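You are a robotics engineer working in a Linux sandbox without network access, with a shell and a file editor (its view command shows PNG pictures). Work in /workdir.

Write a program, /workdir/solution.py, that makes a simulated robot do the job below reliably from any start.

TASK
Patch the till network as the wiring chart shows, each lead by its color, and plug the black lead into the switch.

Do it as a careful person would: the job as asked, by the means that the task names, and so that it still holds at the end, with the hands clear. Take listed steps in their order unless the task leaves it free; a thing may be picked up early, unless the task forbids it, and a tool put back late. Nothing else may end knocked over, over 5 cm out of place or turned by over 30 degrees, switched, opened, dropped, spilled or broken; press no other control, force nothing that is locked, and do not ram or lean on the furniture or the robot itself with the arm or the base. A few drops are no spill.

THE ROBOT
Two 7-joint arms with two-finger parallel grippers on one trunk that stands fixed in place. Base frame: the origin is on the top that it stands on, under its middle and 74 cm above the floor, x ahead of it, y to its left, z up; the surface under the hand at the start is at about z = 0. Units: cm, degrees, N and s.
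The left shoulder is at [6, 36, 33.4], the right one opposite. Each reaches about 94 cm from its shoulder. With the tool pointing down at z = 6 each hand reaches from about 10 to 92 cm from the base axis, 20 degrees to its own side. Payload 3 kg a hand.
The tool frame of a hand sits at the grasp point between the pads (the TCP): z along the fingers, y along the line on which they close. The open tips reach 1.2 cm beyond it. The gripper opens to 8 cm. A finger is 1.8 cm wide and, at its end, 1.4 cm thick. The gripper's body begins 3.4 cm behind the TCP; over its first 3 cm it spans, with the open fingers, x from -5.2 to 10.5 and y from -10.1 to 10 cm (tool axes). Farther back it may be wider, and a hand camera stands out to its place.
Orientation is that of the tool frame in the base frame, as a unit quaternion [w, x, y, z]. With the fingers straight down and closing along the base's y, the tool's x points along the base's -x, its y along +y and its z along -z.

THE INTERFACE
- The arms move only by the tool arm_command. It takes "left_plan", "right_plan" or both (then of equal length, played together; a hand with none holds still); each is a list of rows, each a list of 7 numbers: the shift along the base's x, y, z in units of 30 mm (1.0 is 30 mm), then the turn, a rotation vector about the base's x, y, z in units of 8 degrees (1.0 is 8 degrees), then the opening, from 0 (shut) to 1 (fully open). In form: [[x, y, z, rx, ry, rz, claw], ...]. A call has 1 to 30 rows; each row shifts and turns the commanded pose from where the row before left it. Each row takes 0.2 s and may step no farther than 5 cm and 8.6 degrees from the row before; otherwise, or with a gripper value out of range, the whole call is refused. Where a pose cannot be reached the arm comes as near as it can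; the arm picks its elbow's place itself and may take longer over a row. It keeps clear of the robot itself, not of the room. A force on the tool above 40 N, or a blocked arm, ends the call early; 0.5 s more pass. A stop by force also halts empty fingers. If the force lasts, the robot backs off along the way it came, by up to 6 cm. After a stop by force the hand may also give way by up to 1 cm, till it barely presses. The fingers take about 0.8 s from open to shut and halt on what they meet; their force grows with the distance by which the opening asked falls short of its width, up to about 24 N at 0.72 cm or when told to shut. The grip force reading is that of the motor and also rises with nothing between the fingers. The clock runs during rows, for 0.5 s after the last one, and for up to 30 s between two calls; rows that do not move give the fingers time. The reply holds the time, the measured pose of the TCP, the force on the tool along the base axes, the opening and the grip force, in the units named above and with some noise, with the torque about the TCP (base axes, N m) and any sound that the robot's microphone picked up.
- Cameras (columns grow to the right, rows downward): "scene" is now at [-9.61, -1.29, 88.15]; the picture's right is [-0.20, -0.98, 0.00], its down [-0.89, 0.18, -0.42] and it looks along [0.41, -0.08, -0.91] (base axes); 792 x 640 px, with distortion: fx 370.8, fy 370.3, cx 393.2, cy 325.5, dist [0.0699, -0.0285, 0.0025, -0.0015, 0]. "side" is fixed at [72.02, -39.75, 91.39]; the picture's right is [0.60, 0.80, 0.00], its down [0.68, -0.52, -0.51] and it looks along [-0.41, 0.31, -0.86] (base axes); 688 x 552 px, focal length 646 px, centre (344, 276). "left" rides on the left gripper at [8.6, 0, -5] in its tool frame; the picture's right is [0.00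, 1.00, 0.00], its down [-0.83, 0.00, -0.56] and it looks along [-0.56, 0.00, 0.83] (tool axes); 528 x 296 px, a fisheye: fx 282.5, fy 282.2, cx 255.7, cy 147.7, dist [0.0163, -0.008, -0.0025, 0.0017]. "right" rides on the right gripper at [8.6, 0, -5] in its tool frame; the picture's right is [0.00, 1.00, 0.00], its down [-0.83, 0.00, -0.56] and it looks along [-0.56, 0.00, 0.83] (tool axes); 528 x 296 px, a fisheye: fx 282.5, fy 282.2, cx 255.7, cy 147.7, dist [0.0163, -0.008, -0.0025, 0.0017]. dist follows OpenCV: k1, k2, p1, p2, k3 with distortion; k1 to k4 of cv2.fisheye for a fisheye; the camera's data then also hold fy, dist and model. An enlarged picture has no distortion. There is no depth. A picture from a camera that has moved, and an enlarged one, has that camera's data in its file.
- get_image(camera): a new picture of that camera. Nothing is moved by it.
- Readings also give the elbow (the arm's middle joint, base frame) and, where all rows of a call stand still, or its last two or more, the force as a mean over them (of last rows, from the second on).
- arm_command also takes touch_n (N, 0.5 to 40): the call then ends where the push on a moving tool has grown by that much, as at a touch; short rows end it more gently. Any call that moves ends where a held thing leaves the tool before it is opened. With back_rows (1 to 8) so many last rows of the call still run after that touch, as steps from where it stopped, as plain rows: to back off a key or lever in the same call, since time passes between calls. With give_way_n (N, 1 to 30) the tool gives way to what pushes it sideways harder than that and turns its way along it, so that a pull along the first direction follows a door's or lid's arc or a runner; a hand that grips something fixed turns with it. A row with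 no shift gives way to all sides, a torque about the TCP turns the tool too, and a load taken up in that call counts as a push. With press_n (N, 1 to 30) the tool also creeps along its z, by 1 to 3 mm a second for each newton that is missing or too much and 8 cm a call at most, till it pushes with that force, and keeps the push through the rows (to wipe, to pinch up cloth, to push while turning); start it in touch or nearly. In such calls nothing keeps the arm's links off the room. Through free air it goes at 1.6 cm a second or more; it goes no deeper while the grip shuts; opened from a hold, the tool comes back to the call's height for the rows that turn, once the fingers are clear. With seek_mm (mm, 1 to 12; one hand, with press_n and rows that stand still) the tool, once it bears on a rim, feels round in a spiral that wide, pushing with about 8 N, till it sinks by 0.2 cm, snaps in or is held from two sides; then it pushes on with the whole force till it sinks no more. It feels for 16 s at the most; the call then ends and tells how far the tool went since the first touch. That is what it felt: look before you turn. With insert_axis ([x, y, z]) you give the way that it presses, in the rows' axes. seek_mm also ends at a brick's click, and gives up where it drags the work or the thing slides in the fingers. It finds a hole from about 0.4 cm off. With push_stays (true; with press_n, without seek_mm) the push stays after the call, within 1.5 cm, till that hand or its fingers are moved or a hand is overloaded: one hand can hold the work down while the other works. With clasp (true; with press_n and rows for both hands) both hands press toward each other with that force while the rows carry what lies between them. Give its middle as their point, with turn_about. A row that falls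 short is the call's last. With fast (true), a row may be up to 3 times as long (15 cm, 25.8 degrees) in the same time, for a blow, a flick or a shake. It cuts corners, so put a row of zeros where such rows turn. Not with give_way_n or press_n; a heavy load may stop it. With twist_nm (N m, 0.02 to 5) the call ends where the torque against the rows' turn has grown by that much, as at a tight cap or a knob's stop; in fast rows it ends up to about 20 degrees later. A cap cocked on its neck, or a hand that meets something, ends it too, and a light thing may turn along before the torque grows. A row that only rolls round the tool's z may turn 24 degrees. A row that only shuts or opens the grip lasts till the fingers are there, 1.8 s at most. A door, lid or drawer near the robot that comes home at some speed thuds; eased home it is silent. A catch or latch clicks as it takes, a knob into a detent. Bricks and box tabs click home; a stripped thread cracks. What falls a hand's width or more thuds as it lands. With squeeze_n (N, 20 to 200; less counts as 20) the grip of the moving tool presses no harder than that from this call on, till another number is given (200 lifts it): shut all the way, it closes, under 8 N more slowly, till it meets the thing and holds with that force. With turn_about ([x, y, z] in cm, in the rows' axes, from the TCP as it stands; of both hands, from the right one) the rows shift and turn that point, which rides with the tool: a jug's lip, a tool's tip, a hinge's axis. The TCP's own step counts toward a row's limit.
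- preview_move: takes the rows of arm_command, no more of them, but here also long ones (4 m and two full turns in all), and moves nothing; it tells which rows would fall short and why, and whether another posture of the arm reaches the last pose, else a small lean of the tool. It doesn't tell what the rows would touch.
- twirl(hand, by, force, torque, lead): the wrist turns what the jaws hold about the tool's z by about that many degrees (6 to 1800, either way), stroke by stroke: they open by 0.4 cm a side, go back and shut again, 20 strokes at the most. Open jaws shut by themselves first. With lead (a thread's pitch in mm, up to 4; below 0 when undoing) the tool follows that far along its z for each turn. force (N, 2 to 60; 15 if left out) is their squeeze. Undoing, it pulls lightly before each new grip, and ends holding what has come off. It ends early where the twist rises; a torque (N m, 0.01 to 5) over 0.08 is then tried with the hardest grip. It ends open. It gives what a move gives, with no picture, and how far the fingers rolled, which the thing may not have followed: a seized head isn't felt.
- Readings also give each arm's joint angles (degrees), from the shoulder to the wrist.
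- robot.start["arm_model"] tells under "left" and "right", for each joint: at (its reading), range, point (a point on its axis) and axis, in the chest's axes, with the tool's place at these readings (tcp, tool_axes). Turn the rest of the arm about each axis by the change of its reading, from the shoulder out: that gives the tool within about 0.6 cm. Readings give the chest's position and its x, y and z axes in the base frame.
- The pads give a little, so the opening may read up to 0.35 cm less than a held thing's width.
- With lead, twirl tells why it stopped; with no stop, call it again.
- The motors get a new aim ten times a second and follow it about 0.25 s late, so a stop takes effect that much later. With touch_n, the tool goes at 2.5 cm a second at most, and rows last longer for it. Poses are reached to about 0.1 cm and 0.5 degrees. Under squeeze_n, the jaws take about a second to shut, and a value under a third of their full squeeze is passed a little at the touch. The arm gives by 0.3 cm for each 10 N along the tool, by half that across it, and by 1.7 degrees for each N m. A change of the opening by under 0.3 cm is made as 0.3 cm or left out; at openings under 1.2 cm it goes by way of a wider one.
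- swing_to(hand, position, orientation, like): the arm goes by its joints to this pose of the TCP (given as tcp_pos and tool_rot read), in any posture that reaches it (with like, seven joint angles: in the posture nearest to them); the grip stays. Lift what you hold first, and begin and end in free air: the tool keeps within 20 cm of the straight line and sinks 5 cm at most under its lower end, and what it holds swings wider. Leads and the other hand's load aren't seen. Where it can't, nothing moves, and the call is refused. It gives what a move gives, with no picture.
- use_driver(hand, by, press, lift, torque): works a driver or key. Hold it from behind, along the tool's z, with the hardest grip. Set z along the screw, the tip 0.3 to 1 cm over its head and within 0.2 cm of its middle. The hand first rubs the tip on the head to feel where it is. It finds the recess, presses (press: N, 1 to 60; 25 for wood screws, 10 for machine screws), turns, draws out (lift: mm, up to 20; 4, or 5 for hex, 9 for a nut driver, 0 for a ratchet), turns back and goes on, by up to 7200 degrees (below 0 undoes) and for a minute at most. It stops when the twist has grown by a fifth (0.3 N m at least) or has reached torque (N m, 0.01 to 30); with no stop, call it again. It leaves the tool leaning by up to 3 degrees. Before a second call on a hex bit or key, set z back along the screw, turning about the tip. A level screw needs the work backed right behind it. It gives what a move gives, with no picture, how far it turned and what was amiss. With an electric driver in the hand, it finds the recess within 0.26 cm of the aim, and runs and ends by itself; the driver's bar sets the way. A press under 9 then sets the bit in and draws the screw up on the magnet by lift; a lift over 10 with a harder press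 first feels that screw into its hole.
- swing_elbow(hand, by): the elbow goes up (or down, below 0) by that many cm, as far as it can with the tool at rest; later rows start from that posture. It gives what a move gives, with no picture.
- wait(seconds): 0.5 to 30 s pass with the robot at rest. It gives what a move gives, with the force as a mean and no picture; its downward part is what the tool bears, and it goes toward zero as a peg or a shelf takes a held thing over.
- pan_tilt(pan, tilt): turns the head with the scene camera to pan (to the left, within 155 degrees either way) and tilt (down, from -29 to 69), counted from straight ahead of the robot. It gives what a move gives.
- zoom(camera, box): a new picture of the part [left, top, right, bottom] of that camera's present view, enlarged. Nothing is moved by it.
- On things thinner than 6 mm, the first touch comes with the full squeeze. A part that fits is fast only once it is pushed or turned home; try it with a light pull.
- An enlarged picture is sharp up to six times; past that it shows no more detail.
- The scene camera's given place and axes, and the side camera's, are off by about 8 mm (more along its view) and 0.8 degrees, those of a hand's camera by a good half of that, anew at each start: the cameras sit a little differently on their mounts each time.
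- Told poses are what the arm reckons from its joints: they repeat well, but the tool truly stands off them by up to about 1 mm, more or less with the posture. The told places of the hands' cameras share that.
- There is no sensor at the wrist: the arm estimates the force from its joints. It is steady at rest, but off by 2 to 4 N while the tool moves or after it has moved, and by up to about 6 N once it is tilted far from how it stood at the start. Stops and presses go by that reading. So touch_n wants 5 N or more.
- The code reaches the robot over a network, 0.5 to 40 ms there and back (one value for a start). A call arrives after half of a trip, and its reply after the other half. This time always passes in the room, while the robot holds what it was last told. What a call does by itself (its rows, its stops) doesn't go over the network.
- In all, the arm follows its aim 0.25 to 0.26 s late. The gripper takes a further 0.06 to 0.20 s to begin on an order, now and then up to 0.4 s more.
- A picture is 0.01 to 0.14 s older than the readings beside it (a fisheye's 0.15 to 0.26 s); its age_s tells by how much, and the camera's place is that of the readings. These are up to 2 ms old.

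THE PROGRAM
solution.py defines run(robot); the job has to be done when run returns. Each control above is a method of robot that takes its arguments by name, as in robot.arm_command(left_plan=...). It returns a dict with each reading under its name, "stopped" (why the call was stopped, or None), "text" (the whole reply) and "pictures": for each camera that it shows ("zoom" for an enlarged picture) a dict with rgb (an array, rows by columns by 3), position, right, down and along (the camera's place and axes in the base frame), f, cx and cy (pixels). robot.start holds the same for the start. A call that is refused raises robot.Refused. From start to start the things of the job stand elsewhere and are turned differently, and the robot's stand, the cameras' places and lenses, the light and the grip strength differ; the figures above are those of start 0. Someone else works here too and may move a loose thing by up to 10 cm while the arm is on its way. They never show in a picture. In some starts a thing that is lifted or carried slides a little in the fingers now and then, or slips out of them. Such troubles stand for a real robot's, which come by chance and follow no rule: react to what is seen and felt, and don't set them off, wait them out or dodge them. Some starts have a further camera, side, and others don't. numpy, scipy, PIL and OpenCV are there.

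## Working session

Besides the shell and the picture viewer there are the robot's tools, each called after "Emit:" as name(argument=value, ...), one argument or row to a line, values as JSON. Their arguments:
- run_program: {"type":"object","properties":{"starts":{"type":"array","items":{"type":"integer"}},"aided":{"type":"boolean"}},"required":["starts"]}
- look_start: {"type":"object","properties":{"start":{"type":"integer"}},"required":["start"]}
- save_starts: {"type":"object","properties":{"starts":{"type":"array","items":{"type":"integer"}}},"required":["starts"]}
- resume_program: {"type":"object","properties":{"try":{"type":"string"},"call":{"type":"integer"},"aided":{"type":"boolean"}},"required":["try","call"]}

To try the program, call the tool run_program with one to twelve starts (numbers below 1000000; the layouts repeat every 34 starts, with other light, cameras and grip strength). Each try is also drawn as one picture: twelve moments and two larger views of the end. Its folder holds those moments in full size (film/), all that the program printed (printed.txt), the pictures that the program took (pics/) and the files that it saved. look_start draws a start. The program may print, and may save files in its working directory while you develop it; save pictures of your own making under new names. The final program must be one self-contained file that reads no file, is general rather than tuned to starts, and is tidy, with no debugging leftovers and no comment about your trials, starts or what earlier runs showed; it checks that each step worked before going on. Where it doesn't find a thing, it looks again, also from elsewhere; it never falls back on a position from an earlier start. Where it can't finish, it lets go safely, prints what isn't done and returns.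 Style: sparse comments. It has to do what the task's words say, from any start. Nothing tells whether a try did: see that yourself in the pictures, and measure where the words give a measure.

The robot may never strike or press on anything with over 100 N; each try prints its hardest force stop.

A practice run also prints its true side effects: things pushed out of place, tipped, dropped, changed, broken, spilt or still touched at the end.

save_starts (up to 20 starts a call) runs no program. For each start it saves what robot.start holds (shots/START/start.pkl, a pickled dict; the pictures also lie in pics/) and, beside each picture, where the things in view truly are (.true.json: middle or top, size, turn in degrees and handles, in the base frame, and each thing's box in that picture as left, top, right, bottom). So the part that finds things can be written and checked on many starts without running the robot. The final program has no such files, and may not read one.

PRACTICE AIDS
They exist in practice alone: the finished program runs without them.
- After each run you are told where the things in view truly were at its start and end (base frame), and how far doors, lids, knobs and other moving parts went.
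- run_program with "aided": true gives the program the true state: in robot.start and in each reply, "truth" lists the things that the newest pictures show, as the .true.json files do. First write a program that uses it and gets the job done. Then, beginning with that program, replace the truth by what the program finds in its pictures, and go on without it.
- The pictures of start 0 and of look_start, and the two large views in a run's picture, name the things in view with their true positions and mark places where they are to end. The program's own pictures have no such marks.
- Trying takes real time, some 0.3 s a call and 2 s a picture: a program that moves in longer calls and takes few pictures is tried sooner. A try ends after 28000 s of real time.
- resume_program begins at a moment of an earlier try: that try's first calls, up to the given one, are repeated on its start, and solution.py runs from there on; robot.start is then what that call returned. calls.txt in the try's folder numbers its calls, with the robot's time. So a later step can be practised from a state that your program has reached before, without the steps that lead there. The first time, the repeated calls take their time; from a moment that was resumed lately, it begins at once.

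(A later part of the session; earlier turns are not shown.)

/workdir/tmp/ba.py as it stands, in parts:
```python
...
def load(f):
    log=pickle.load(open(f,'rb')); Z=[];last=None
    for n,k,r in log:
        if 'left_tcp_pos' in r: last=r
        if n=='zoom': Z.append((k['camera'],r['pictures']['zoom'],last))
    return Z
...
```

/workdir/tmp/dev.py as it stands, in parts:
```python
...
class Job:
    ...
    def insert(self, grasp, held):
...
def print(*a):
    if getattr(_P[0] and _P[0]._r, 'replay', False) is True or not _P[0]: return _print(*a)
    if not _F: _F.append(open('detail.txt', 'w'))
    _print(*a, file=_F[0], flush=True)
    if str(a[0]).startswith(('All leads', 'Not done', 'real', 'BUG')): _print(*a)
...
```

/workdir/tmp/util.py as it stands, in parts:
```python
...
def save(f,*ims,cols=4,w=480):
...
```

View /workdir/tmp/a.png

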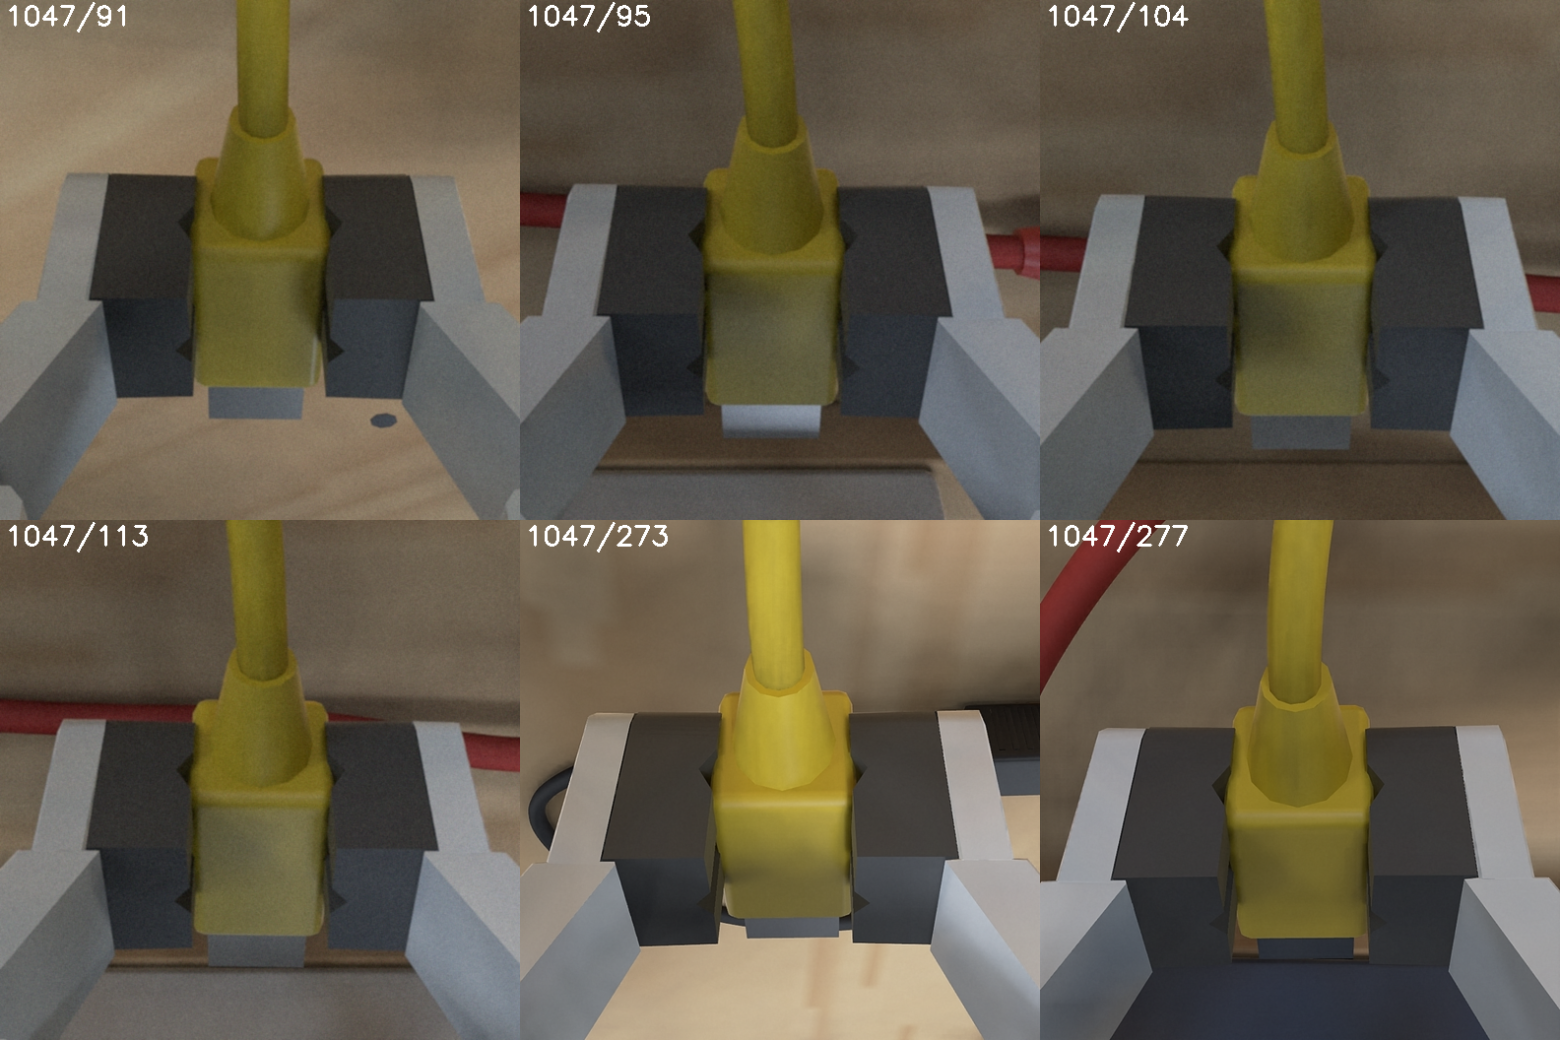

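```bash
cd /workdir; for r in runs/03[3-9]_*; do [ -f $r/detail.txt ] && grep -H "depth" $r/detail.txt | awk -v r=$r '{print r, $0}' ; done | python3 -c "
import sys,re
rows=[]
for l in sys.stdin:
    m=re.search(r'runs/(\S+) .*\[(\d+) \d+s\]\s+depth (\S+) pitch (\S+) (\w+) (\[.*?\])',l)
    rows.append(m.groups())
print(len(rows), sum(r[4]=='True' for r in rows))
for i,r in enumerate(rows):
    if r[4]=='False' or (i and rows[i-1][4]=='False' and rows[i-1][0]==r[0] and int(r[1])-int(rows[i-1][1])<12): print(*r)
"; sed -n 214,232p runs/039_start1047/detail.txt | cut -c1-200
```

```text
379 284
034_start35 92 0.593 0 False [ 1.09  0.03  0.65  0.23 -5.82 -4.37]
034_start35 173 0.372 0 False [ 0.87 -0.11  0.08  1.04 -1.47  1.04]
034_start35 179 0.032 0 False [ 0.53 -0.02  0.5  -0.24 -1.84  1.11]
034_start35 185 -0.045 0 False [ 0.46  0.01 -0.2  -0.02  0.13  1.41]
034_start37 109 1.202 0 False [ 1.7  -0.1  -0.1  -0.5  -1.55  0.6 ]
034_start38 71 1.023 0 False [ 1.52  0.04 -0.05 -0.37 -1.73 -1.68]
034_start38 171 1.107 0 False [ 1.61 -0.03 -0.03 -1.04  0.04  1.48]
034_start38 263 1.155 0 False [ 1.65  0.03  0.01 -0.17 -1.71 -0.42]
034_start38 343 1.395 0 False [ 1.9  -0.04 -0.11  0.14 -0.27 -0.02]
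034_start39 64 0.717 0 False [ 1.22 -0.04  0.11 -0.18 -0.53  0.02]
034_start40 91 0.546 0 False [ 1.05 -0.02  0.34  0.19 -3.1   3.14]
034_start40 97 -0.294 3 False [ 0.21  0.04 -0.23  0.15 -0.23  0.73]
034_start40 103 1.222 0 False [ 1.72 -0.09 -0.21 -0.89 -1.61  2.02]
034_start40 184 0.483 0 False [ 0.98  0.04  0.34 -0.61 -0.28  0.79]
034_start40 190 -0.151 0 False [ 0.35 -0.24 -0.25 -0.17 -0.25  1.41]
034_start40 196 1.252 0 True [ 1.75 -0.01 -0.17 -0.17 -0.75  0.11]
034_start41 198 0.624 0 False [ 1.12 -0.    0.29  0.21 -0.7   0.82]
034_start41 207 0.835 0 False [ 1.34  0.03  0.58 -0.84 -0.09  1.28]
034_start42 210 1.003 0 False [ 1.5   0.06  0.02 -1.06 -0.86  0.5 ]
034_start42 288 -0.141 0 False [ 0.36  0.01 -0.16  0.12  0.48  0.31]
034_start42 294 1.271 0 False [ 1.77  0.06  0.32  0.2  -0.31  0.02]
034_start47 64 0.729 0 False [ 1.23  0.01  0.24  0.34 -2.15  1.64]
034_start47 103 1.114 0 False [ 1.61  0.    0.04 -0.56 -1.02  1.01]
034_start47 280 1.317 0 False [ 1.82  0.01  0.06 -0.42 -2.35  0.41]
034_start47 335 1.257 0 False [ 1.76 -0.04 -0.06 -0.22 -0.52  0.04]
034_start50 153 1.047 0 False [ 1.55 -0.03  0.12 -0.21 -2.08  0.43]
034_start50 215 0.539 0 False [ 1.04  0.05  0.   -0.51 -1.3   0.73]
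034_start50 221 1.085 6 True [ 1.58  0.01  0.46  0.08 -1.2  -0.42]
035_start43 311 0.72 0 False [ 1.22  0.02  0.11  0.24 -0.96  0.32]
035_start44 117 1.15 0 False [ 1.65  0.03 -0.    0.2  -1.19 -0.31]
035_start44 146 0.994 0 False [ 1.49 -0.06  0.    0.   -2.1   0.42]
035_start45 161 0.588 0 False [ 1.09 -0.04  0.17 -0.18 -1.12 -0.11]
035_start46 184 1.046 0 False [ 1.55 -0.02  0.07 -0.85 -1.64  2.64]
035_start49 99 1.107 0 False [ 1.61 -0.08  0.05  0.51 -1.79  1.4 ]
035_start51 66 1.369 0 False [ 1.87 -0.11  0.05  0.23 -2.04  3.35]
035_start51 140 1.528 0 False [ 2.03 -0.04  0.03 -0.92 -2.03  2.55]
035_start51 188 1.124 0 False [ 1.62 -0.04  0.1  -0.29 -1.89  2.05]
035_start51 217 1.577 9 False [ 2.08 -0.06  0.17 -0.45 -2.01 -1.98]
035_start53 66 1.186 0 False [ 1.69 -0.01 -0.02 -0.55 -0.61  0.06]
035_start53 156 1.14 0 False [ 1.64 -0.04 -0.06  0.07 -0.99  0.5 ]
035_start55 67 0.977 0 False [ 1.48  0.02  0.03 -0.23 -0.81  0.79]
035_start55 133 0.563 3 False [ 1.06 -0.04  0.45  0.56 -1.39 -0.6 ]
035_start55 142 -0.237 9 False [ 0.26 -0.08 -0.36  0.06 -0.03 -0.48]
035_start55 148 0.619 0 False [ 1.12 -0.04 -0.06 -0.13 -2.03  0.76]
035_start55 389 0.39 9 False [ 0.89  0.05  0.07 -1.28 -1.93  0.38]
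035_start70 200 0.663 6 False [ 1.16  0.04  0.42  0.17 -0.89  0.34]
035_start75 66 1.072 0 False [ 1.57 -0.07  0.21 -2.22 -3.68  4.51]
035_start75 145 0.84 6 False [ 1.34 -0.02  0.38 -0.5  -1.38  1.25]
035_start75 183 1.064 0 False [ 1.56 -0.03 -0.05 -0.25  0.38  0.15]
036_start56 65 0.822 0 False [ 1.32 -0.04 -0.01 -0.38 -0.63  0.01]
036_start57 289 0.565 0 False [ 1.07  0.07 -0.02 -1.78 -0.48  0.11]
036_start58 89 1.279 0 False [ 1.78 -0.04 -0.02 -0.39 -0.3   0.31]
036_start60 65 0.741 0 False [ 1.24 -0.02  0.09  0.26 -0.87  0.01]
036_start61 140 0.938 0 False [ 1.44 -0.04  0.08 -0.12 -1.29  0.96]
036_start64 142 0.549 0 False [ 1.05 -0.03  0.39 -1.03 -0.47  0.74]
036_start64 148 0.555 0 False [ 1.05 -0.04  0.56 -0.59 -0.31 -0.05]
036_start64 157 0.488 0 False [ 0.99 -0.03 -0.01 -1.13 -1.1  -0.47]
036_start64 190 1.346 6 False [ 1.85 -0.06 -0.01 -0.82 -0.87  0.23]
036_start65 77 1.188 0 False [ 1.69  0.    0.09 -0.39 -2.54 -0.27]
036_start66 91 0.576 0 False [ 1.08  0.02  0.31 -0.44 -0.77 -0.25]
036_start66 100 0.805 0 False [ 1.3   0.01  0.58 -0.71 -0.17  1.74]
039_start1033 64 0.513 0 False [ 1.01 -0.02  0.31 -0.21  0.14  0.8 ]
039_start1033 70 0.49 0 False [ 0.99  0.01  0.7   0.09 -0.71  0.24]
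039_start1033 76 0.493 0 False [ 0.99 -0.1  -0.03  0.88 -0.99 -0.3 ]
039_start1033 329 0.506 0 False [ 1.01  0.08  0.22 -0.22 -0.04  0.27]
039_start1033 335 0.455 0 False [ 0.96  0.03  0.61 -0.43 -0.07  0.66]
039_start1033 341 0.601 3 False [ 1.1   0.04 -0.04 -0.5   0.2   0.77]
039_start1033 396 0.58 0 False [ 1.08  0.05  0.17 -0.59  0.75 -0.04]
039_start1033 405 0.48 0 False [ 0.98  0.05  0.63 -0.17 -0.23  0.24]
039_start1033 411 0.474 0 False [ 0.97  0.06 -0.06 -0.03 -0.72 -0.01]
039_start1035 74 0.557 0 False [ 1.06 -0.03  0.41 -0.29 -2.42 -0.72]
039_start1035 83 -0.023 6 False [ 0.48 -0.06 -0.38 -0.26 -0.17  0.68]
039_start1035 120 0.636 0 False [ 1.14 -0.02  0.08 -0.56 -0.31  0.63]
039_start1035 129 0.522 3 False [ 1.02 -0.04  0.64 -0.28 -0.01  1.26]
039_start1035 135 0.666 9 False [ 1.17  0.01  0.06 -0.55  0.63  1.42]
039_start1035 240 0.567 0 False [ 1.07  0.03  0.2  -0.51  0.04  0.96]
039_start1035 249 -0.106 0 False [ 0.39 -0.61  0.    0.37 -0.    1.  ]
039_start1035 255 0.59 0 False [ 1.09 -0.12 -0.13  1.35 -0.44  1.19]
039_start1036 597 1.117 0 False [ 1.62  0.06 -0.04 -0.35 -0.37 -0.29]
039_start1036 645 0.644 0 False [ 1.14  0.1   0.06 -1.79 -0.59  0.7 ]
039_start1037 389 1.288 0 False [ 1.79 -0.03  0.01  0.18 -2.11 -0.74]
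039_start1041 66 0.86 0 False [ 1.36 -0.08 -0.04 -0.04  0.07 -0.32]
039_start1041 307 0.396 9 False [ 0.9   0.05  0.05 -1.75 -1.22  0.55]
039_start1043 158 0.817 0 False [ 1.32 -0.06  0.19  0.19 -1.91  1.6 ]
039_start1045 238 0.58 0 False [ 1.08 -0.01  0.32 -0.17 -0.43 -0.86]
039_start1045 247 0.54 0 False [ 1.04 -0.01  0.6  -0.24 -0.31  0.15]
039_start1045 253 0.5 0 False [ 1.   -0.01  0.01 -0.28 -1.11 -0.5 ]
039_start1046 65 0.832 0 False [ 1.33  0.02 -0.01  0.08 -0.56 -0.61]
039_start1046 124 1.301 0 False [ 1.8   0.05 -0.05  0.01 -0.74 -0.29]
039_start1047 98 0.615 0 False [ 1.11  0.01  0.34  0.13 -0.39  0.34]
039_start1047 107 0.615 0 False [ 1.11 -0.01  0.8   0.53 -1.7   0.57]
039_start1047 116 0.652 0 False [ 1.15  0.03  0.07 -1.7  -3.   -1.  ]
039_start1047 221 0.719 0 False [ 1.22 -0.04  0.02 -0.6   0.2   0.45]
039_start1047 230 1.074 0 True [ 1.57  0.    0.38  0.01 -0.05  0.82]
039_start1047 280 0.474 0 False [ 0.97 -0.04  0.24 -0.86  0.28  0.88]
039_start1047 286 0.482 0 False [ 0.98 -0.06  0.53 -0.81 -0.16 -0.03]
039_start1047 292 0.47 0 False [ 0.97 -0.06 -0.05 -0.67 -1.85  0.84]
039_start1048 195 1.228 0 False [ 1.73 -0.02 -0.04 -0.32 -0.62  0.21]
[360 765s] DO yellow 6 plug left [-19. -42.   2. -93.   0.  -5.] True
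[365 774s]    fit [-19.55 -43.63   0.57 -94.77  -0.84  -1.89] 0.97 1 []
[366 774s]    plan plug [-19.35 -42.04   1.58 -94.77   0.    -5.  ] 3.0 1.624
[368 776s]    fit [-19.52 -43.64   0.67 -94.15   0.11   0.2 ] 1.0 1 []
[369 776s]    plan plug [-19.34 -42.05   1.58 -94.15   0.    -5.  ] 3.0 1.36
[371 780s]    down [-0.04 -0.03  0.01] [-0.4 -0.9  1.3]
[372 781s]    width 1.42
[374 782s]    held [ 1.58  0.05 -0.81  0.21  2.02  2.93] 0.95 1.42 []
[378 792s]    held [ 1.58  0.04 -0.74 -0.3  -0.98  2.8 ] 0.98 1.39 []
   # 381 stopped in row 8 (left hand): it sank and bears again, or is held from two sides ['heard: snap']
[381 799s]    push {'press_n': 27, 'seek_mm': 3} ['the left tool went since the first touch: [0.95, -0.01, 0.06]'] [ -1.75 -32.84   4.2   -0.25  -0.45  -1.95] [-4.1 -1.9 -0.9]
[381 799s]    depth 1.15 pitch 0 True [ 1.65 -0.06  0.09 -0.59 -1.42  0.86] [-4.1 -1.9 -0.9] []
[382 801s] plugged {2, 6, 7} home {2, 6, 7}
[386 819s]    option 17.7 yellow 0 [-6.87  4.16 80.42] cable left [ -8.72 -31.48   1.26 -25.33   0.     0.  ] 2.0 False
[386 819s]    option 42.8 green 1 [-6.27 17.02 75.95] cable right [-13.93 -14.45   1.42  82.25  12.     0.  ] 2.0 False
[386 819s]    option 16.5 green 4 [-15.14 -30.85 -96.25] plug left [-14.97 -29.26   1.85 -96.25   0.     0.  ] 3.0 True
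[391 834s]    option 17.7 yellow 0 [-6.87  4.16 80.42] cable left [ -8.72 -31.48   1.26 -25.33   0.     0.  ] 2.0 False
[391 834s]    option 29.4 green 1 [-11.48  17.77  94.09] plug left [-11.38  16.31   1.51 -85.91  14.     0.  ] 3.0 False
[391 834s]    option 16.5 green 4 [-15.14 -30.85 -96.25] plug left [-14.97 -29.26   1.85 -96.25   0.     0.  ] 3.0 True
```

```bash
cd /workdir; cat > tmp/ins.py <<'E'
import sys,re,glob
out=[]
for f in sorted(glob.glob('runs/03[4-9]_*/detail.txt')+glob.glob('runs/04*/detail.txt')):
    run=f.split('/')[1]; held=None; first=True
    for l in open(f):
        if ' DO ' in l: do=l.split('DO')[1].split()[:4]; first=True
        m=re.match(r'\[(\d+) \d+s\]\s+held \[(.*?)\] (\S+) (\S+)',l)
        if m: held=(int(m[1]),[float(x) for x in m[2].split()],float(m[3]),float(m[4]))
        m=re.match(r'\[(\d+) \d+s\]\s+depth (\S+) pitch (\S+) (\w+) \[(.*?)\]',l)
        if m:
            out.append(dict(run=run,call=int(m[1]),depth=float(m[2]),pitch=float(m[3]),snap=m[4]=='True',d=[float(x) for x in m[5].split()],held=held,do=do,first=first)); first=False
if __name__=='__main__':
    import numpy as np
    o=[x for x in out if x['first'] and x['do'][0]!='black']
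    for lo,hi in ((-30,-3),(-3,3),(3,6),(6,9),(9,12),(12,15),(15,20),(20,50)):
        s=[x for x in o if lo<=x['held'][1][4]<hi]
        if s: print(lo,hi,len(s),'stall',sum(x['depth']<0.75 and not x['snap'] for x in s),'dz',np.round(np.median([x['d'][2] for x in s]),2))
    for x in o:
        if x['depth']<0.75 and not x['snap']: print(x['run'],x['call'],x['do'],x['depth'],x['pitch'],x['d'][2],x['held'])
E
python3 tmp/ins.py; grep -n "def on_its_side" -A22 src/*.py; grep -n "def fit_held" -A40 src/p2_leads.py; sed -n 1,60p src/p1_base.py
```

```text
-30 -3 79 stall 1 dz 0.05
-3 3 153 stall 1 dz 0.02
3 6 21 stall 3 dz -0.01
6 9 19 stall 9 dz 0.09
9 12 19 stall 9 dz 0.17
12 15 1 stall 1 dz 0.41
15 20 4 stall 1 dz 0.36
20 50 1 stall 1 dz 0.42
034_start35 92 ['red', '7', 'plug', 'left'] 0.593 0.0 0.65 (89, [1.6, -0.01, -1.31, -0.7, -0.93, -9.12], 1.0, 1.48)
034_start35 173 ['green', '1', 'plug', 'right'] 0.372 0.0 0.08 (170, [1.57, 0.02, -0.78, -0.2, -4.55, 4.15], 0.844, 1.44)
034_start39 64 ['yellow', '0', 'plug', 'left'] 0.717 0.0 0.11 (61, [1.67, 0.02, -0.68, -0.78, 6.81, -0.04], 0.883, 1.41)
034_start40 91 ['yellow', '6', 'plug', 'left'] 0.546 0.0 0.34 (88, [1.44, 0.06, -0.95, 1.03, 5.36, 4.62], 1.0, 1.4)
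034_start40 184 ['green', '4', 'plug', 'left'] 0.483 0.0 0.34 (181, [1.55, 0.04, -0.5, 1.44, 8.34, 1.07], 0.96, 1.4)
034_start41 198 ['yellow', '6', 'plug', 'right'] 0.624 0.0 0.29 (195, [1.63, 0.07, -0.59, 0.42, 6.89, 1.12], 0.971, 1.42)
034_start42 288 ['yellow', '0', 'plug', 'left'] -0.141 0.0 -0.16 (285, [1.53, 0.01, -0.65, -0.72, 7.6, -1.36], 0.99, 1.41)
034_start47 64 ['yellow', '0', 'plug', 'left'] 0.729 0.0 0.24 (61, [1.77, -0.03, -0.59, 0.82, 4.54, 2.18], 1.0, 1.4)
034_start50 215 ['yellow', '0', 'plug', 'left'] 0.539 0.0 0.0 (212, [1.82, -0.01, -0.62, -0.95, 11.33, -0.04], 0.98, 1.44)
035_start43 311 ['red', '2', 'plug', 'right'] 0.72 0.0 0.11 (308, [1.57, -0.05, -1.17, 1.43, 6.05, 0.7], 1.0, 1.4)
035_start45 161 ['yellow', '6', 'plug', 'left'] 0.588 0.0 0.17 (158, [1.71, -0.04, -0.56, -0.04, 10.47, -0.09], 0.971, 1.44)
035_start55 133 ['yellow', '0', 'plug', 'right'] 0.563 3.0 0.45 (130, [1.53, -0.01, -1.15, -0.45, 11.14, -0.51], 1.0, 1.39)
035_start70 200 ['yellow', '0', 'plug', 'right'] 0.663 6.0 0.42 (197, [1.75, 0.12, -0.32, -0.07, 20.85, 0.7], 1.0, 1.43)
036_start60 65 ['yellow', '0', 'plug', 'right'] 0.741 0.0 0.09 (62, [1.67, 0.01, -0.92, -0.43, 4.18, 0.47], 0.969, 1.43)
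036_start64 142 ['yellow', '6', 'plug', 'left'] 0.549 0.0 0.39 (139, [1.73, 0.01, -0.58, -1.4, 10.9, -0.07], 0.98, 1.4)
036_start66 91 ['yellow', '0', 'plug', 'right'] 0.576 0.0 0.31 (88, [1.56, -0.03, -0.64, -0.87, 10.25, 0.1], 0.98, 1.39)
039_start1033 64 ['yellow', '0', 'plug', 'left'] 0.513 0.0 0.31 (61, [1.87, 0.07, -0.61, -1.1, 11.73, -0.31], 0.971, 1.43)
039_start1033 329 ['red', '7', 'plug', 'left'] 0.506 0.0 0.22 (326, [1.6, 0.09, -0.48, 0.61, 8.11, 0.48], 0.961, 1.43)
039_start1033 396 ['green', '4', 'plug', 'left'] 0.58 0.0 0.17 (393, [1.77, 0.07, -0.48, 0.82, 10.04, 0.51], 0.97, 1.43)
039_start1035 74 ['yellow', '6', 'plug', 'left'] 0.557 0.0 0.41 (71, [1.84, -0.01, -1.13, -0.2, 12.89, -3.69], 1.0, 1.4)
039_start1035 120 ['yellow', '6', 'plug', 'left'] 0.636 0.0 0.08 (117, [1.81, -0.01, -0.53, 0.6, 8.53, 0.86], 0.99, 1.43)
039_start1035 240 ['green', '4', 'plug', 'left'] 0.567 0.0 0.2 (237, [1.75, 0.05, -0.4, 1.33, 7.86, 0.79], 0.96, 1.43)
039_start1045 238 ['yellow', '6', 'plug', 'left'] 0.58 0.0 0.32 (235, [1.74, 0.01, -0.61, -0.1, 10.01, -0.26], 0.98, 1.42)
039_start1047 98 ['yellow', '0', 'plug', 'right'] 0.615 0.0 0.34 (95, [2.0, 0.02, -0.65, 1.48, 17.11, 0.8], 0.981, 1.39)
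039_start1047 221 ['red', '7', 'plug', 'left'] 0.719 0.0 0.02 (218, [1.82, 0.02, -0.55, 0.17, 7.09, 0.36], 0.98, 1.44)
039_start1047 280 ['yellow', '6', 'plug', 'left'] 0.474 0.0 0.24 (277, [1.77, 0.06, -0.62, -1.03, 10.38, -0.1], 0.97, 1.39)
src/p2_leads.py:104:def on_its_side(view, v):
src/p2_leads.py-105-    """Whether a patch plug has the ribs and the narrow nose of its side face on top."""
src/p2_leads.py-106-    def strip(xs, ys, z):
src/p2_leads.py-107-        return np.log(view.sample(apply(frame(v), grid(xs, ys, [z])[:, :, 0]))[0] + 10.0)
src/p2_leads.py-108-
src/p2_leads.py-109-    xs = np.arange(-2.05, -0.45, 0.02)
src/p2_leads.py-110-    shade = strip(xs, np.arange(-0.4, 0.41, 0.03), 0.71).mean((1, 2))
src/p2_leads.py-111-    ripple = shade - ndi.gaussian_filter1d(shade, 5, mode='nearest')
src/p2_leads.py-112-    ribs = np.abs(np.exp(2j * np.pi * xs / np.arange(0.25, 0.36, 0.02)[:, None]) @ ripple).max() / len(xs)
src/p2_leads.py-113-    nose = strip(np.arange(0.6, 1.05, 0.03), np.arange(-0.9, 0.91, 0.02), 0.47).mean(0)
src/p2_leads.py-114-    edges = ndi.maximum_filter1d(norm(ndi.gaussian_filter1d(nose, 1.2, axis=0, order=1), axis=1), 3) + 0.002
src/p2_leads.py-115-    middles = np.arange(40, 51)
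src/p2_leads.py-116-    narrow, wide = (np.max(edges[middles - half] * edges[middles + half]) for half in (21, 29))
src/p2_leads.py-117-    return abs(v[5]) < 15 and 1000 * ribs + np.log(narrow / wide) > 4
src/p2_leads.py-118-
src/p2_leads.py-119-
src/p2_leads.py-120-@dataclass
src/p2_leads.py-121-class Plug:
src/p2_leads.py-122-    colour: str
src/p2_leads.py-123-    pose: np.ndarray
src/p2_leads.py-124-    cable: np.ndarray
src/p2_leads.py-125-    hidden: int = 0
src/p2_leads.py-126-    heights: np.ndarray = None
94:def fit_held(view, colour, guess):
95-    """Fits the plug between the fingers, in the hand's frame."""
96-    shifts = [pose(), pose(-0.5), pose(0.5), pose(pitch=15), pose(pitch=-15), pose(z=-0.5), pose(1.0), pose(-1.0)]
97-    held, match = fit_plug(view, colour, guess * [1, 0, 1, 0, 1, 1], [0.3, 0.1, 0.2, 1.5, 6, 5], shifts, held=True)
98-    # The picture tells distance poorly, so only a large slide along the plug is believed.
99-    ray = held[:3] - view.T[:3, 3]
100-    held[:3] -= ray / ray[0] * np.clip(held[0] - guess[0], -0.25, 0.55)
101-    return sharpen_fit(view, held, held, [0.002, 0.1, 0.2, 1.0, 2, 2]), match
102-
103-
104-def on_its_side(view, v):
105-    """Whether a patch plug has the ribs and the narrow nose of its side face on top."""
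106-    def strip(xs, ys, z):
107-        return np.log(view.sample(apply(frame(v), grid(xs, ys, [z])[:, :, 0]))[0] + 10.0)
108-
109-    xs = np.arange(-2.05, -0.45, 0.02)
110-    shade = strip(xs, np.arange(-0.4, 0.41, 0.03), 0.71).mean((1, 2))
111-    ripple = shade - ndi.gaussian_filter1d(shade, 5, mode='nearest')
112-    ribs = np.abs(np.exp(2j * np.pi * xs / np.arange(0.25, 0.36, 0.02)[:, None]) @ ripple).max() / len(xs)
113-    nose = strip(np.arange(0.6, 1.05, 0.03), np.arange(-0.9, 0.91, 0.02), 0.47).mean(0)
114-    edges = ndi.maximum_filter1d(norm(ndi.gaussian_filter1d(nose, 1.2, axis=0, order=1), axis=1), 3) + 0.002
115-    middles = np.arange(40, 51)
116-    narrow, wide = (np.max(edges[middles - half] * edges[middles + half]) for half in (21, 29))
117-    return abs(v[5]) < 15 and 1000 * ribs + np.log(narrow / wide) > 4
118-
119-
120-@dataclass
121-class Plug:
122-    colour: str
123-    pose: np.ndarray
124-    cable: np.ndarray
125-    hidden: int = 0
126-    heights: np.ndarray = None
127-
128-    @property
129-    def line(self):
130-        """The cable with its heights; flat on the bench unless they were measured."""
131-        return np.c_[self.cable, np.full(len(self.cable), FLAT) if self.heights is None else self.heights]
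132-
133-
134-def cable_steps(colour):
"""Patches the till network as its wiring chart shows, then plugs the black lead into the switch.

Poses are [x, y, z, yaw, pitch, roll] in cm and degrees. Unless named otherwise they are in the
board's frame: origin on the bench under the TILL port, x into the boxes, y to the left, z up.
A plug's frame sits where its nose leaves its body, x along the nose. A hand's frame sits at the
TCP, x away from its camera, z up its fingers.
"""
from collections import Counter
from dataclasses import dataclass, replace
from itertools import product

import cv2
import numpy as np
from numpy.linalg import inv, norm
from scipy import ndimage as ndi
from scipy.optimize import least_squares
from scipy.spatial import cKDTree
from scipy.spatial.transform import Rotation

PATCH_COLOURS = ('yellow', 'green', 'red')
COLOURS = PATCH_COLOURS + ('black',)
PORT_NAMES = ('TILL', 'PRINTER', 'CAMERA', 'SPARE', 'PORT 1', 'PORT 2', 'PORT 3', 'PORT 4', 'POWER')
PORTS = np.array([[0.0, -y, 3.4] for y in (0, 4.4, 8.8, 13.2, 24.4, 28.6, 32.8, 37.0, 42.8)])
OUTLETS, SWITCH, POWER = range(0, 4), range(4, 9), 8
BOX_TOP, BOX_DEPTH, SWITCH_WIDTH, SWITCH_MIDDLE = 6.0, 8.9, 23.9, -33.65
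CHART_FOOT, CHART_SLOPE = 12.6, 55.0

# Solid things as x range, y range and height: the board, the outlets, the switch, the supply, the chart.
SOLIDS = [(-0.1, 11, -58, 5.8, 1.2), (0, 8.9, -16.2, 2.8, 6), (0, 8.9, -45.6, -21.7, 6),
          (1.3, 9.6, -55.1, -50.2, 5), (12, 35, -70, 25, 27)]
SUPPLY_EXIT, BLACK_LENGTH, PATCH_LENGTH = np.array([0.9, -52.5, 2.5]), 36.0, 49.5
BODY, TAIL, PATCH_NOSE, BLACK_NOSE, CABLE, FLAT = 2.48, -3.73, 1.3, 1.0, 0.5, 0.3
GRIP_X, CARRY_Z, CLEAR_Z, TURN_Z, CARRY_PITCH, SNAG = -1.6, 6.5, 11.0, 18.0, 12.0, 15.0

# Hand camera zooms in degrees: to the right of its axis, below it, and the width.
WIDE, NEAR, DOWN, CLOSE = (0, 0, 81), (0, 0, 59), (0, -12, 61), (0, 0, 41)
PARK_REACH, PARK_AZIMUTH, PARK_Z, TRAVEL_Z = 40.0, 42.0, 38.0, 33.0
WOOD, GLARE = (0.13, 0.2), 0.1
FLIP = np.diag([-1.0, 1.0, -1.0])


class Trouble(Exception):
    """A step did not work."""


# ---------------------------------------------------------------- geometry

def wrap(angle):
    return (angle + 180.0) % 360.0 - 180.0


def heading(angle):
    angle = np.radians(angle)
    return np.stack([np.cos(angle), np.sin(angle)], -1)


def bearing(v):
    return np.degrees(np.arctan2(v[..., 1], v[..., 0]))
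```

```bash
cd /workdir; cat tmp/show.py; cat > tmp/ins2.py <<'E'
import sys,pickle; sys.path.insert(0,'tmp')
from util import *
from ins import out
o=[x for x in out if x['first'] and x['do'][0]!='black' and x['run'][:3] in('036','039')]
st=[x for x in o if x['depth']<0.66 and not x['snap']][:8]
ok=[x for x in o if x['snap'] and abs(x['held'][1][4])<2 and x['do'][0]=='yellow'][:4]+[x for x in o if x['snap'] and x['held'][1][4]>6][:4]
ims=[]
for x in st+ok:
    log=pickle.load(open(f"runs/{x['run']}/log.pkl",'rb'))
    im=log[x['held'][0]][2]['pictures']['zoom']['rgb'].copy()
    cv2.putText(im,f"{x['run'][9:]}/{x['call']} p{x['held'][1][4]:.0f} d{x['depth']:.2f}",(5,40),0,1.3,(255,0,255),3); ims.append(im)
save('tmp/a.png',*ims,cols=4,w=390)
E
python3 tmp/ins2.py; sed -n 1,93p src/p2_leads.py
```

```text
import sys,pickle; sys.path.insert(0,'tmp'); sys.path.insert(0,'.')
from util import *
import solution as S
"""show.py RUN cols item... ; item = [RUN/]call[:colour]; the last zoom at or before the call"""
run=sys.argv[1]; cols=int(sys.argv[2]); ims=[]; Ls={}
for a in sys.argv[3:]:
    if '/' in a: run,a=a.split('/')
    if run not in Ls: Ls={run:pickle.load(open(f'runs/{run}/log.pkl','rb'))}
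    L=Ls[run]; i,_,c=a.partition(':'); i=int(i)
    while L[i][0]!='zoom': i-=1
    im=S.balanced(list(L[i][2]['pictures'].values())[0]['rgb']).copy()
    if L[i][1]['camera']=='scene' and im.shape[0]>500: im=im[:int(im.shape[0]*.9)].copy()
    if c:
        m=(S.tint(im,c)>0).astype(np.uint8); cv2.drawContours(im,cv2.findContours(m,cv2.RETR_LIST,cv2.CHAIN_APPROX_NONE)[0],-1,(255,0,255),1)
    cv2.putText(im,f'{run.split("start")[1]}/{i}',(5,25),0,0.9,(255,255,255),2); ims.append(im)
save('tmp/a.png',*ims,cols=cols,w=1560//cols)


# ---------------------------------------------------------------- plugs and leads

def plug_hulls():
    """A plug's rounded body and its tapered sleeve, as points on two convex hulls."""
    rounding, corner = 0.14, block([0, 1], [0, 1], [0, 1])[1:]
    corner = np.array([BODY / 2, 0.743, 0.71]) - rounding + rounding * corner / norm(corner, axis=1, keepdims=True)
    body = (block([-1, 1], [-1, 1], [-1, 1])[:, None] * corner).reshape(-1, 3) - [BODY / 2, 0, 0]
    ring = heading(np.arange(0, 360, 15))
    return body, np.concatenate([np.c_[np.full(len(ring), x), r * ring] for x, r in ((-BODY, 0.54), (TAIL, 0.32))])


PLUG_HULLS = plug_hulls()


def outline(view, v):
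    """Points of the plug, in its own frame, that lie on its silhouette, and their normals in the picture."""
    hulls, rims = [], []
    for part in PLUG_HULLS:
        pixels = view.project(apply(frame(v), part)).astype(np.float32)
        order = cv2.convexHull(pixels, returnPoints=False).ravel()
        ring = part[np.r_[order, order[0]]]
        along = np.r_[0, np.cumsum(norm(np.diff(ring, axis=0), axis=1))]
        rims.append(np.stack([np.interp(np.arange(0, along[-1], 0.1), along, axis) for axis in ring.T], 1))
        hulls.append(pixels[order])
    points, normals = [], []
    for rim, other in zip(rims, hulls[::-1]):
        pixels = view.project(apply(frame(v), rim))
        free = np.array([cv2.pointPolygonTest(other, tuple(map(float, pixel)), False) < 0 for pixel in pixels])
        free &= rim[:, 0] > TAIL + 0.1
        points.append(rim[free])
        normals.append(heading(bearing(np.roll(pixels, -1, 0) - np.roll(pixels, 1, 0)) - 90)[free])
    return np.concatenate(points), np.concatenate(normals)


def softened(error):
    return np.sign(error) * np.sqrt(np.log1p(error ** 2))


def fit_plug(view, colour, prior, spread, shifts=((0, 0, 0, 0, 0, 0),), held=False):
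    """Fits the plug's silhouette to its colour. Gives its pose and the share of outline that matches."""
    mask = (tint(view.rgb, colour, shaded=held) > (0 if colour == 'black' else -GLARE)).astype(np.uint8)
    inside, outside = (cv2.distanceTransform(m, cv2.DIST_L2, cv2.DIST_MASK_PRECISE) for m in (mask, 1 - mask))
    field = cv2.GaussianBlur(np.clip(outside - inside, -300, 300), (0, 0), 1.0) / view.scale(prior[:3])

    def rim(v):
        points = outline(view, v)[0]
        # The sides of the black plug do not show against the pads.
        return points[np.abs(points[:, 1]) < 0.56] if held and colour == 'black' else points

    def gaps(v, points):
        pixels = view.project(apply(frame(v), points))
        return ndi.map_coordinates(field, pixels.T[::-1], order=1, mode='constant', cval=1.0)

    def cost(v, points, soft):
        return np.r_[softened(gaps(v, points) / soft), (v - prior) / spread]

    best = None
    for shift in shifts:
        v = prior + shift
        for soft in (0.25, 0.08, 0.04):
            v = least_squares(cost, v, x_scale=[1, 1, 1, 30, 30, 30], args=(rim(v), soft), max_nfev=25).x
        match = np.mean(np.abs(gaps(v, rim(v))) < 0.06)
        if best is None or match > best[1] + 0.03:
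            best = v, match
        if match > 0.85:
            break
    return sharpen_fit(view, best[0], prior, spread), best[1]


def sharpen_fit(view, v, prior, spread):
    """Moves the outline to where the picture is half way from the colour inside it to that outside."""
    image, scale = cv2.GaussianBlur(view.rgb.astype(np.float32), (0, 0), 0.7), view.scale(v[:3])

    def cost(v, points, edges, normals, weights):
        gaps = np.sum((view.project(apply(frame(v), points)) - edges) * normals, 1) / scale
        return np.r_[weights * softened(gaps / 0.025), (v - prior) / spread]

    for reach in (0.16, 0.12, 0.09):
        points, normals = outline(view, v)
        pixels, offsets = view.project(apply(frame(v), points)), np.linspace(-1, 1, 21) * max(reach * scale, 4)
        cuts = (pixels[:, None] + offsets[:, None] * normals[:, None]).astype(np.float32)
        cuts = cv2.remap(image, cuts[..., 0], cuts[..., 1], cv2.INTER_LINEAR, borderMode=cv2.BORDER_REPLICATE)
        outer = cuts[:, -3:].mean(1)
        contrast = cuts[:, :3].mean(1) - outer
        share = np.einsum('nkc,nc->nk', cuts - outer[:, None], contrast) / (np.sum(contrast ** 2, 1)[:, None] + 1)
        edges = pixels + normals * (2 * np.clip(share, 0, 1).mean(1, keepdims=True) - 1) * offsets[-1]
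        weights = np.clip(norm(contrast, axis=1) / 20 - 1, 0, 1)
        v = least_squares(cost, v, x_scale=[1, 1, 1, 30, 30, 30], args=(points, edges, normals, weights), max_nfev=25).x
    return v
```

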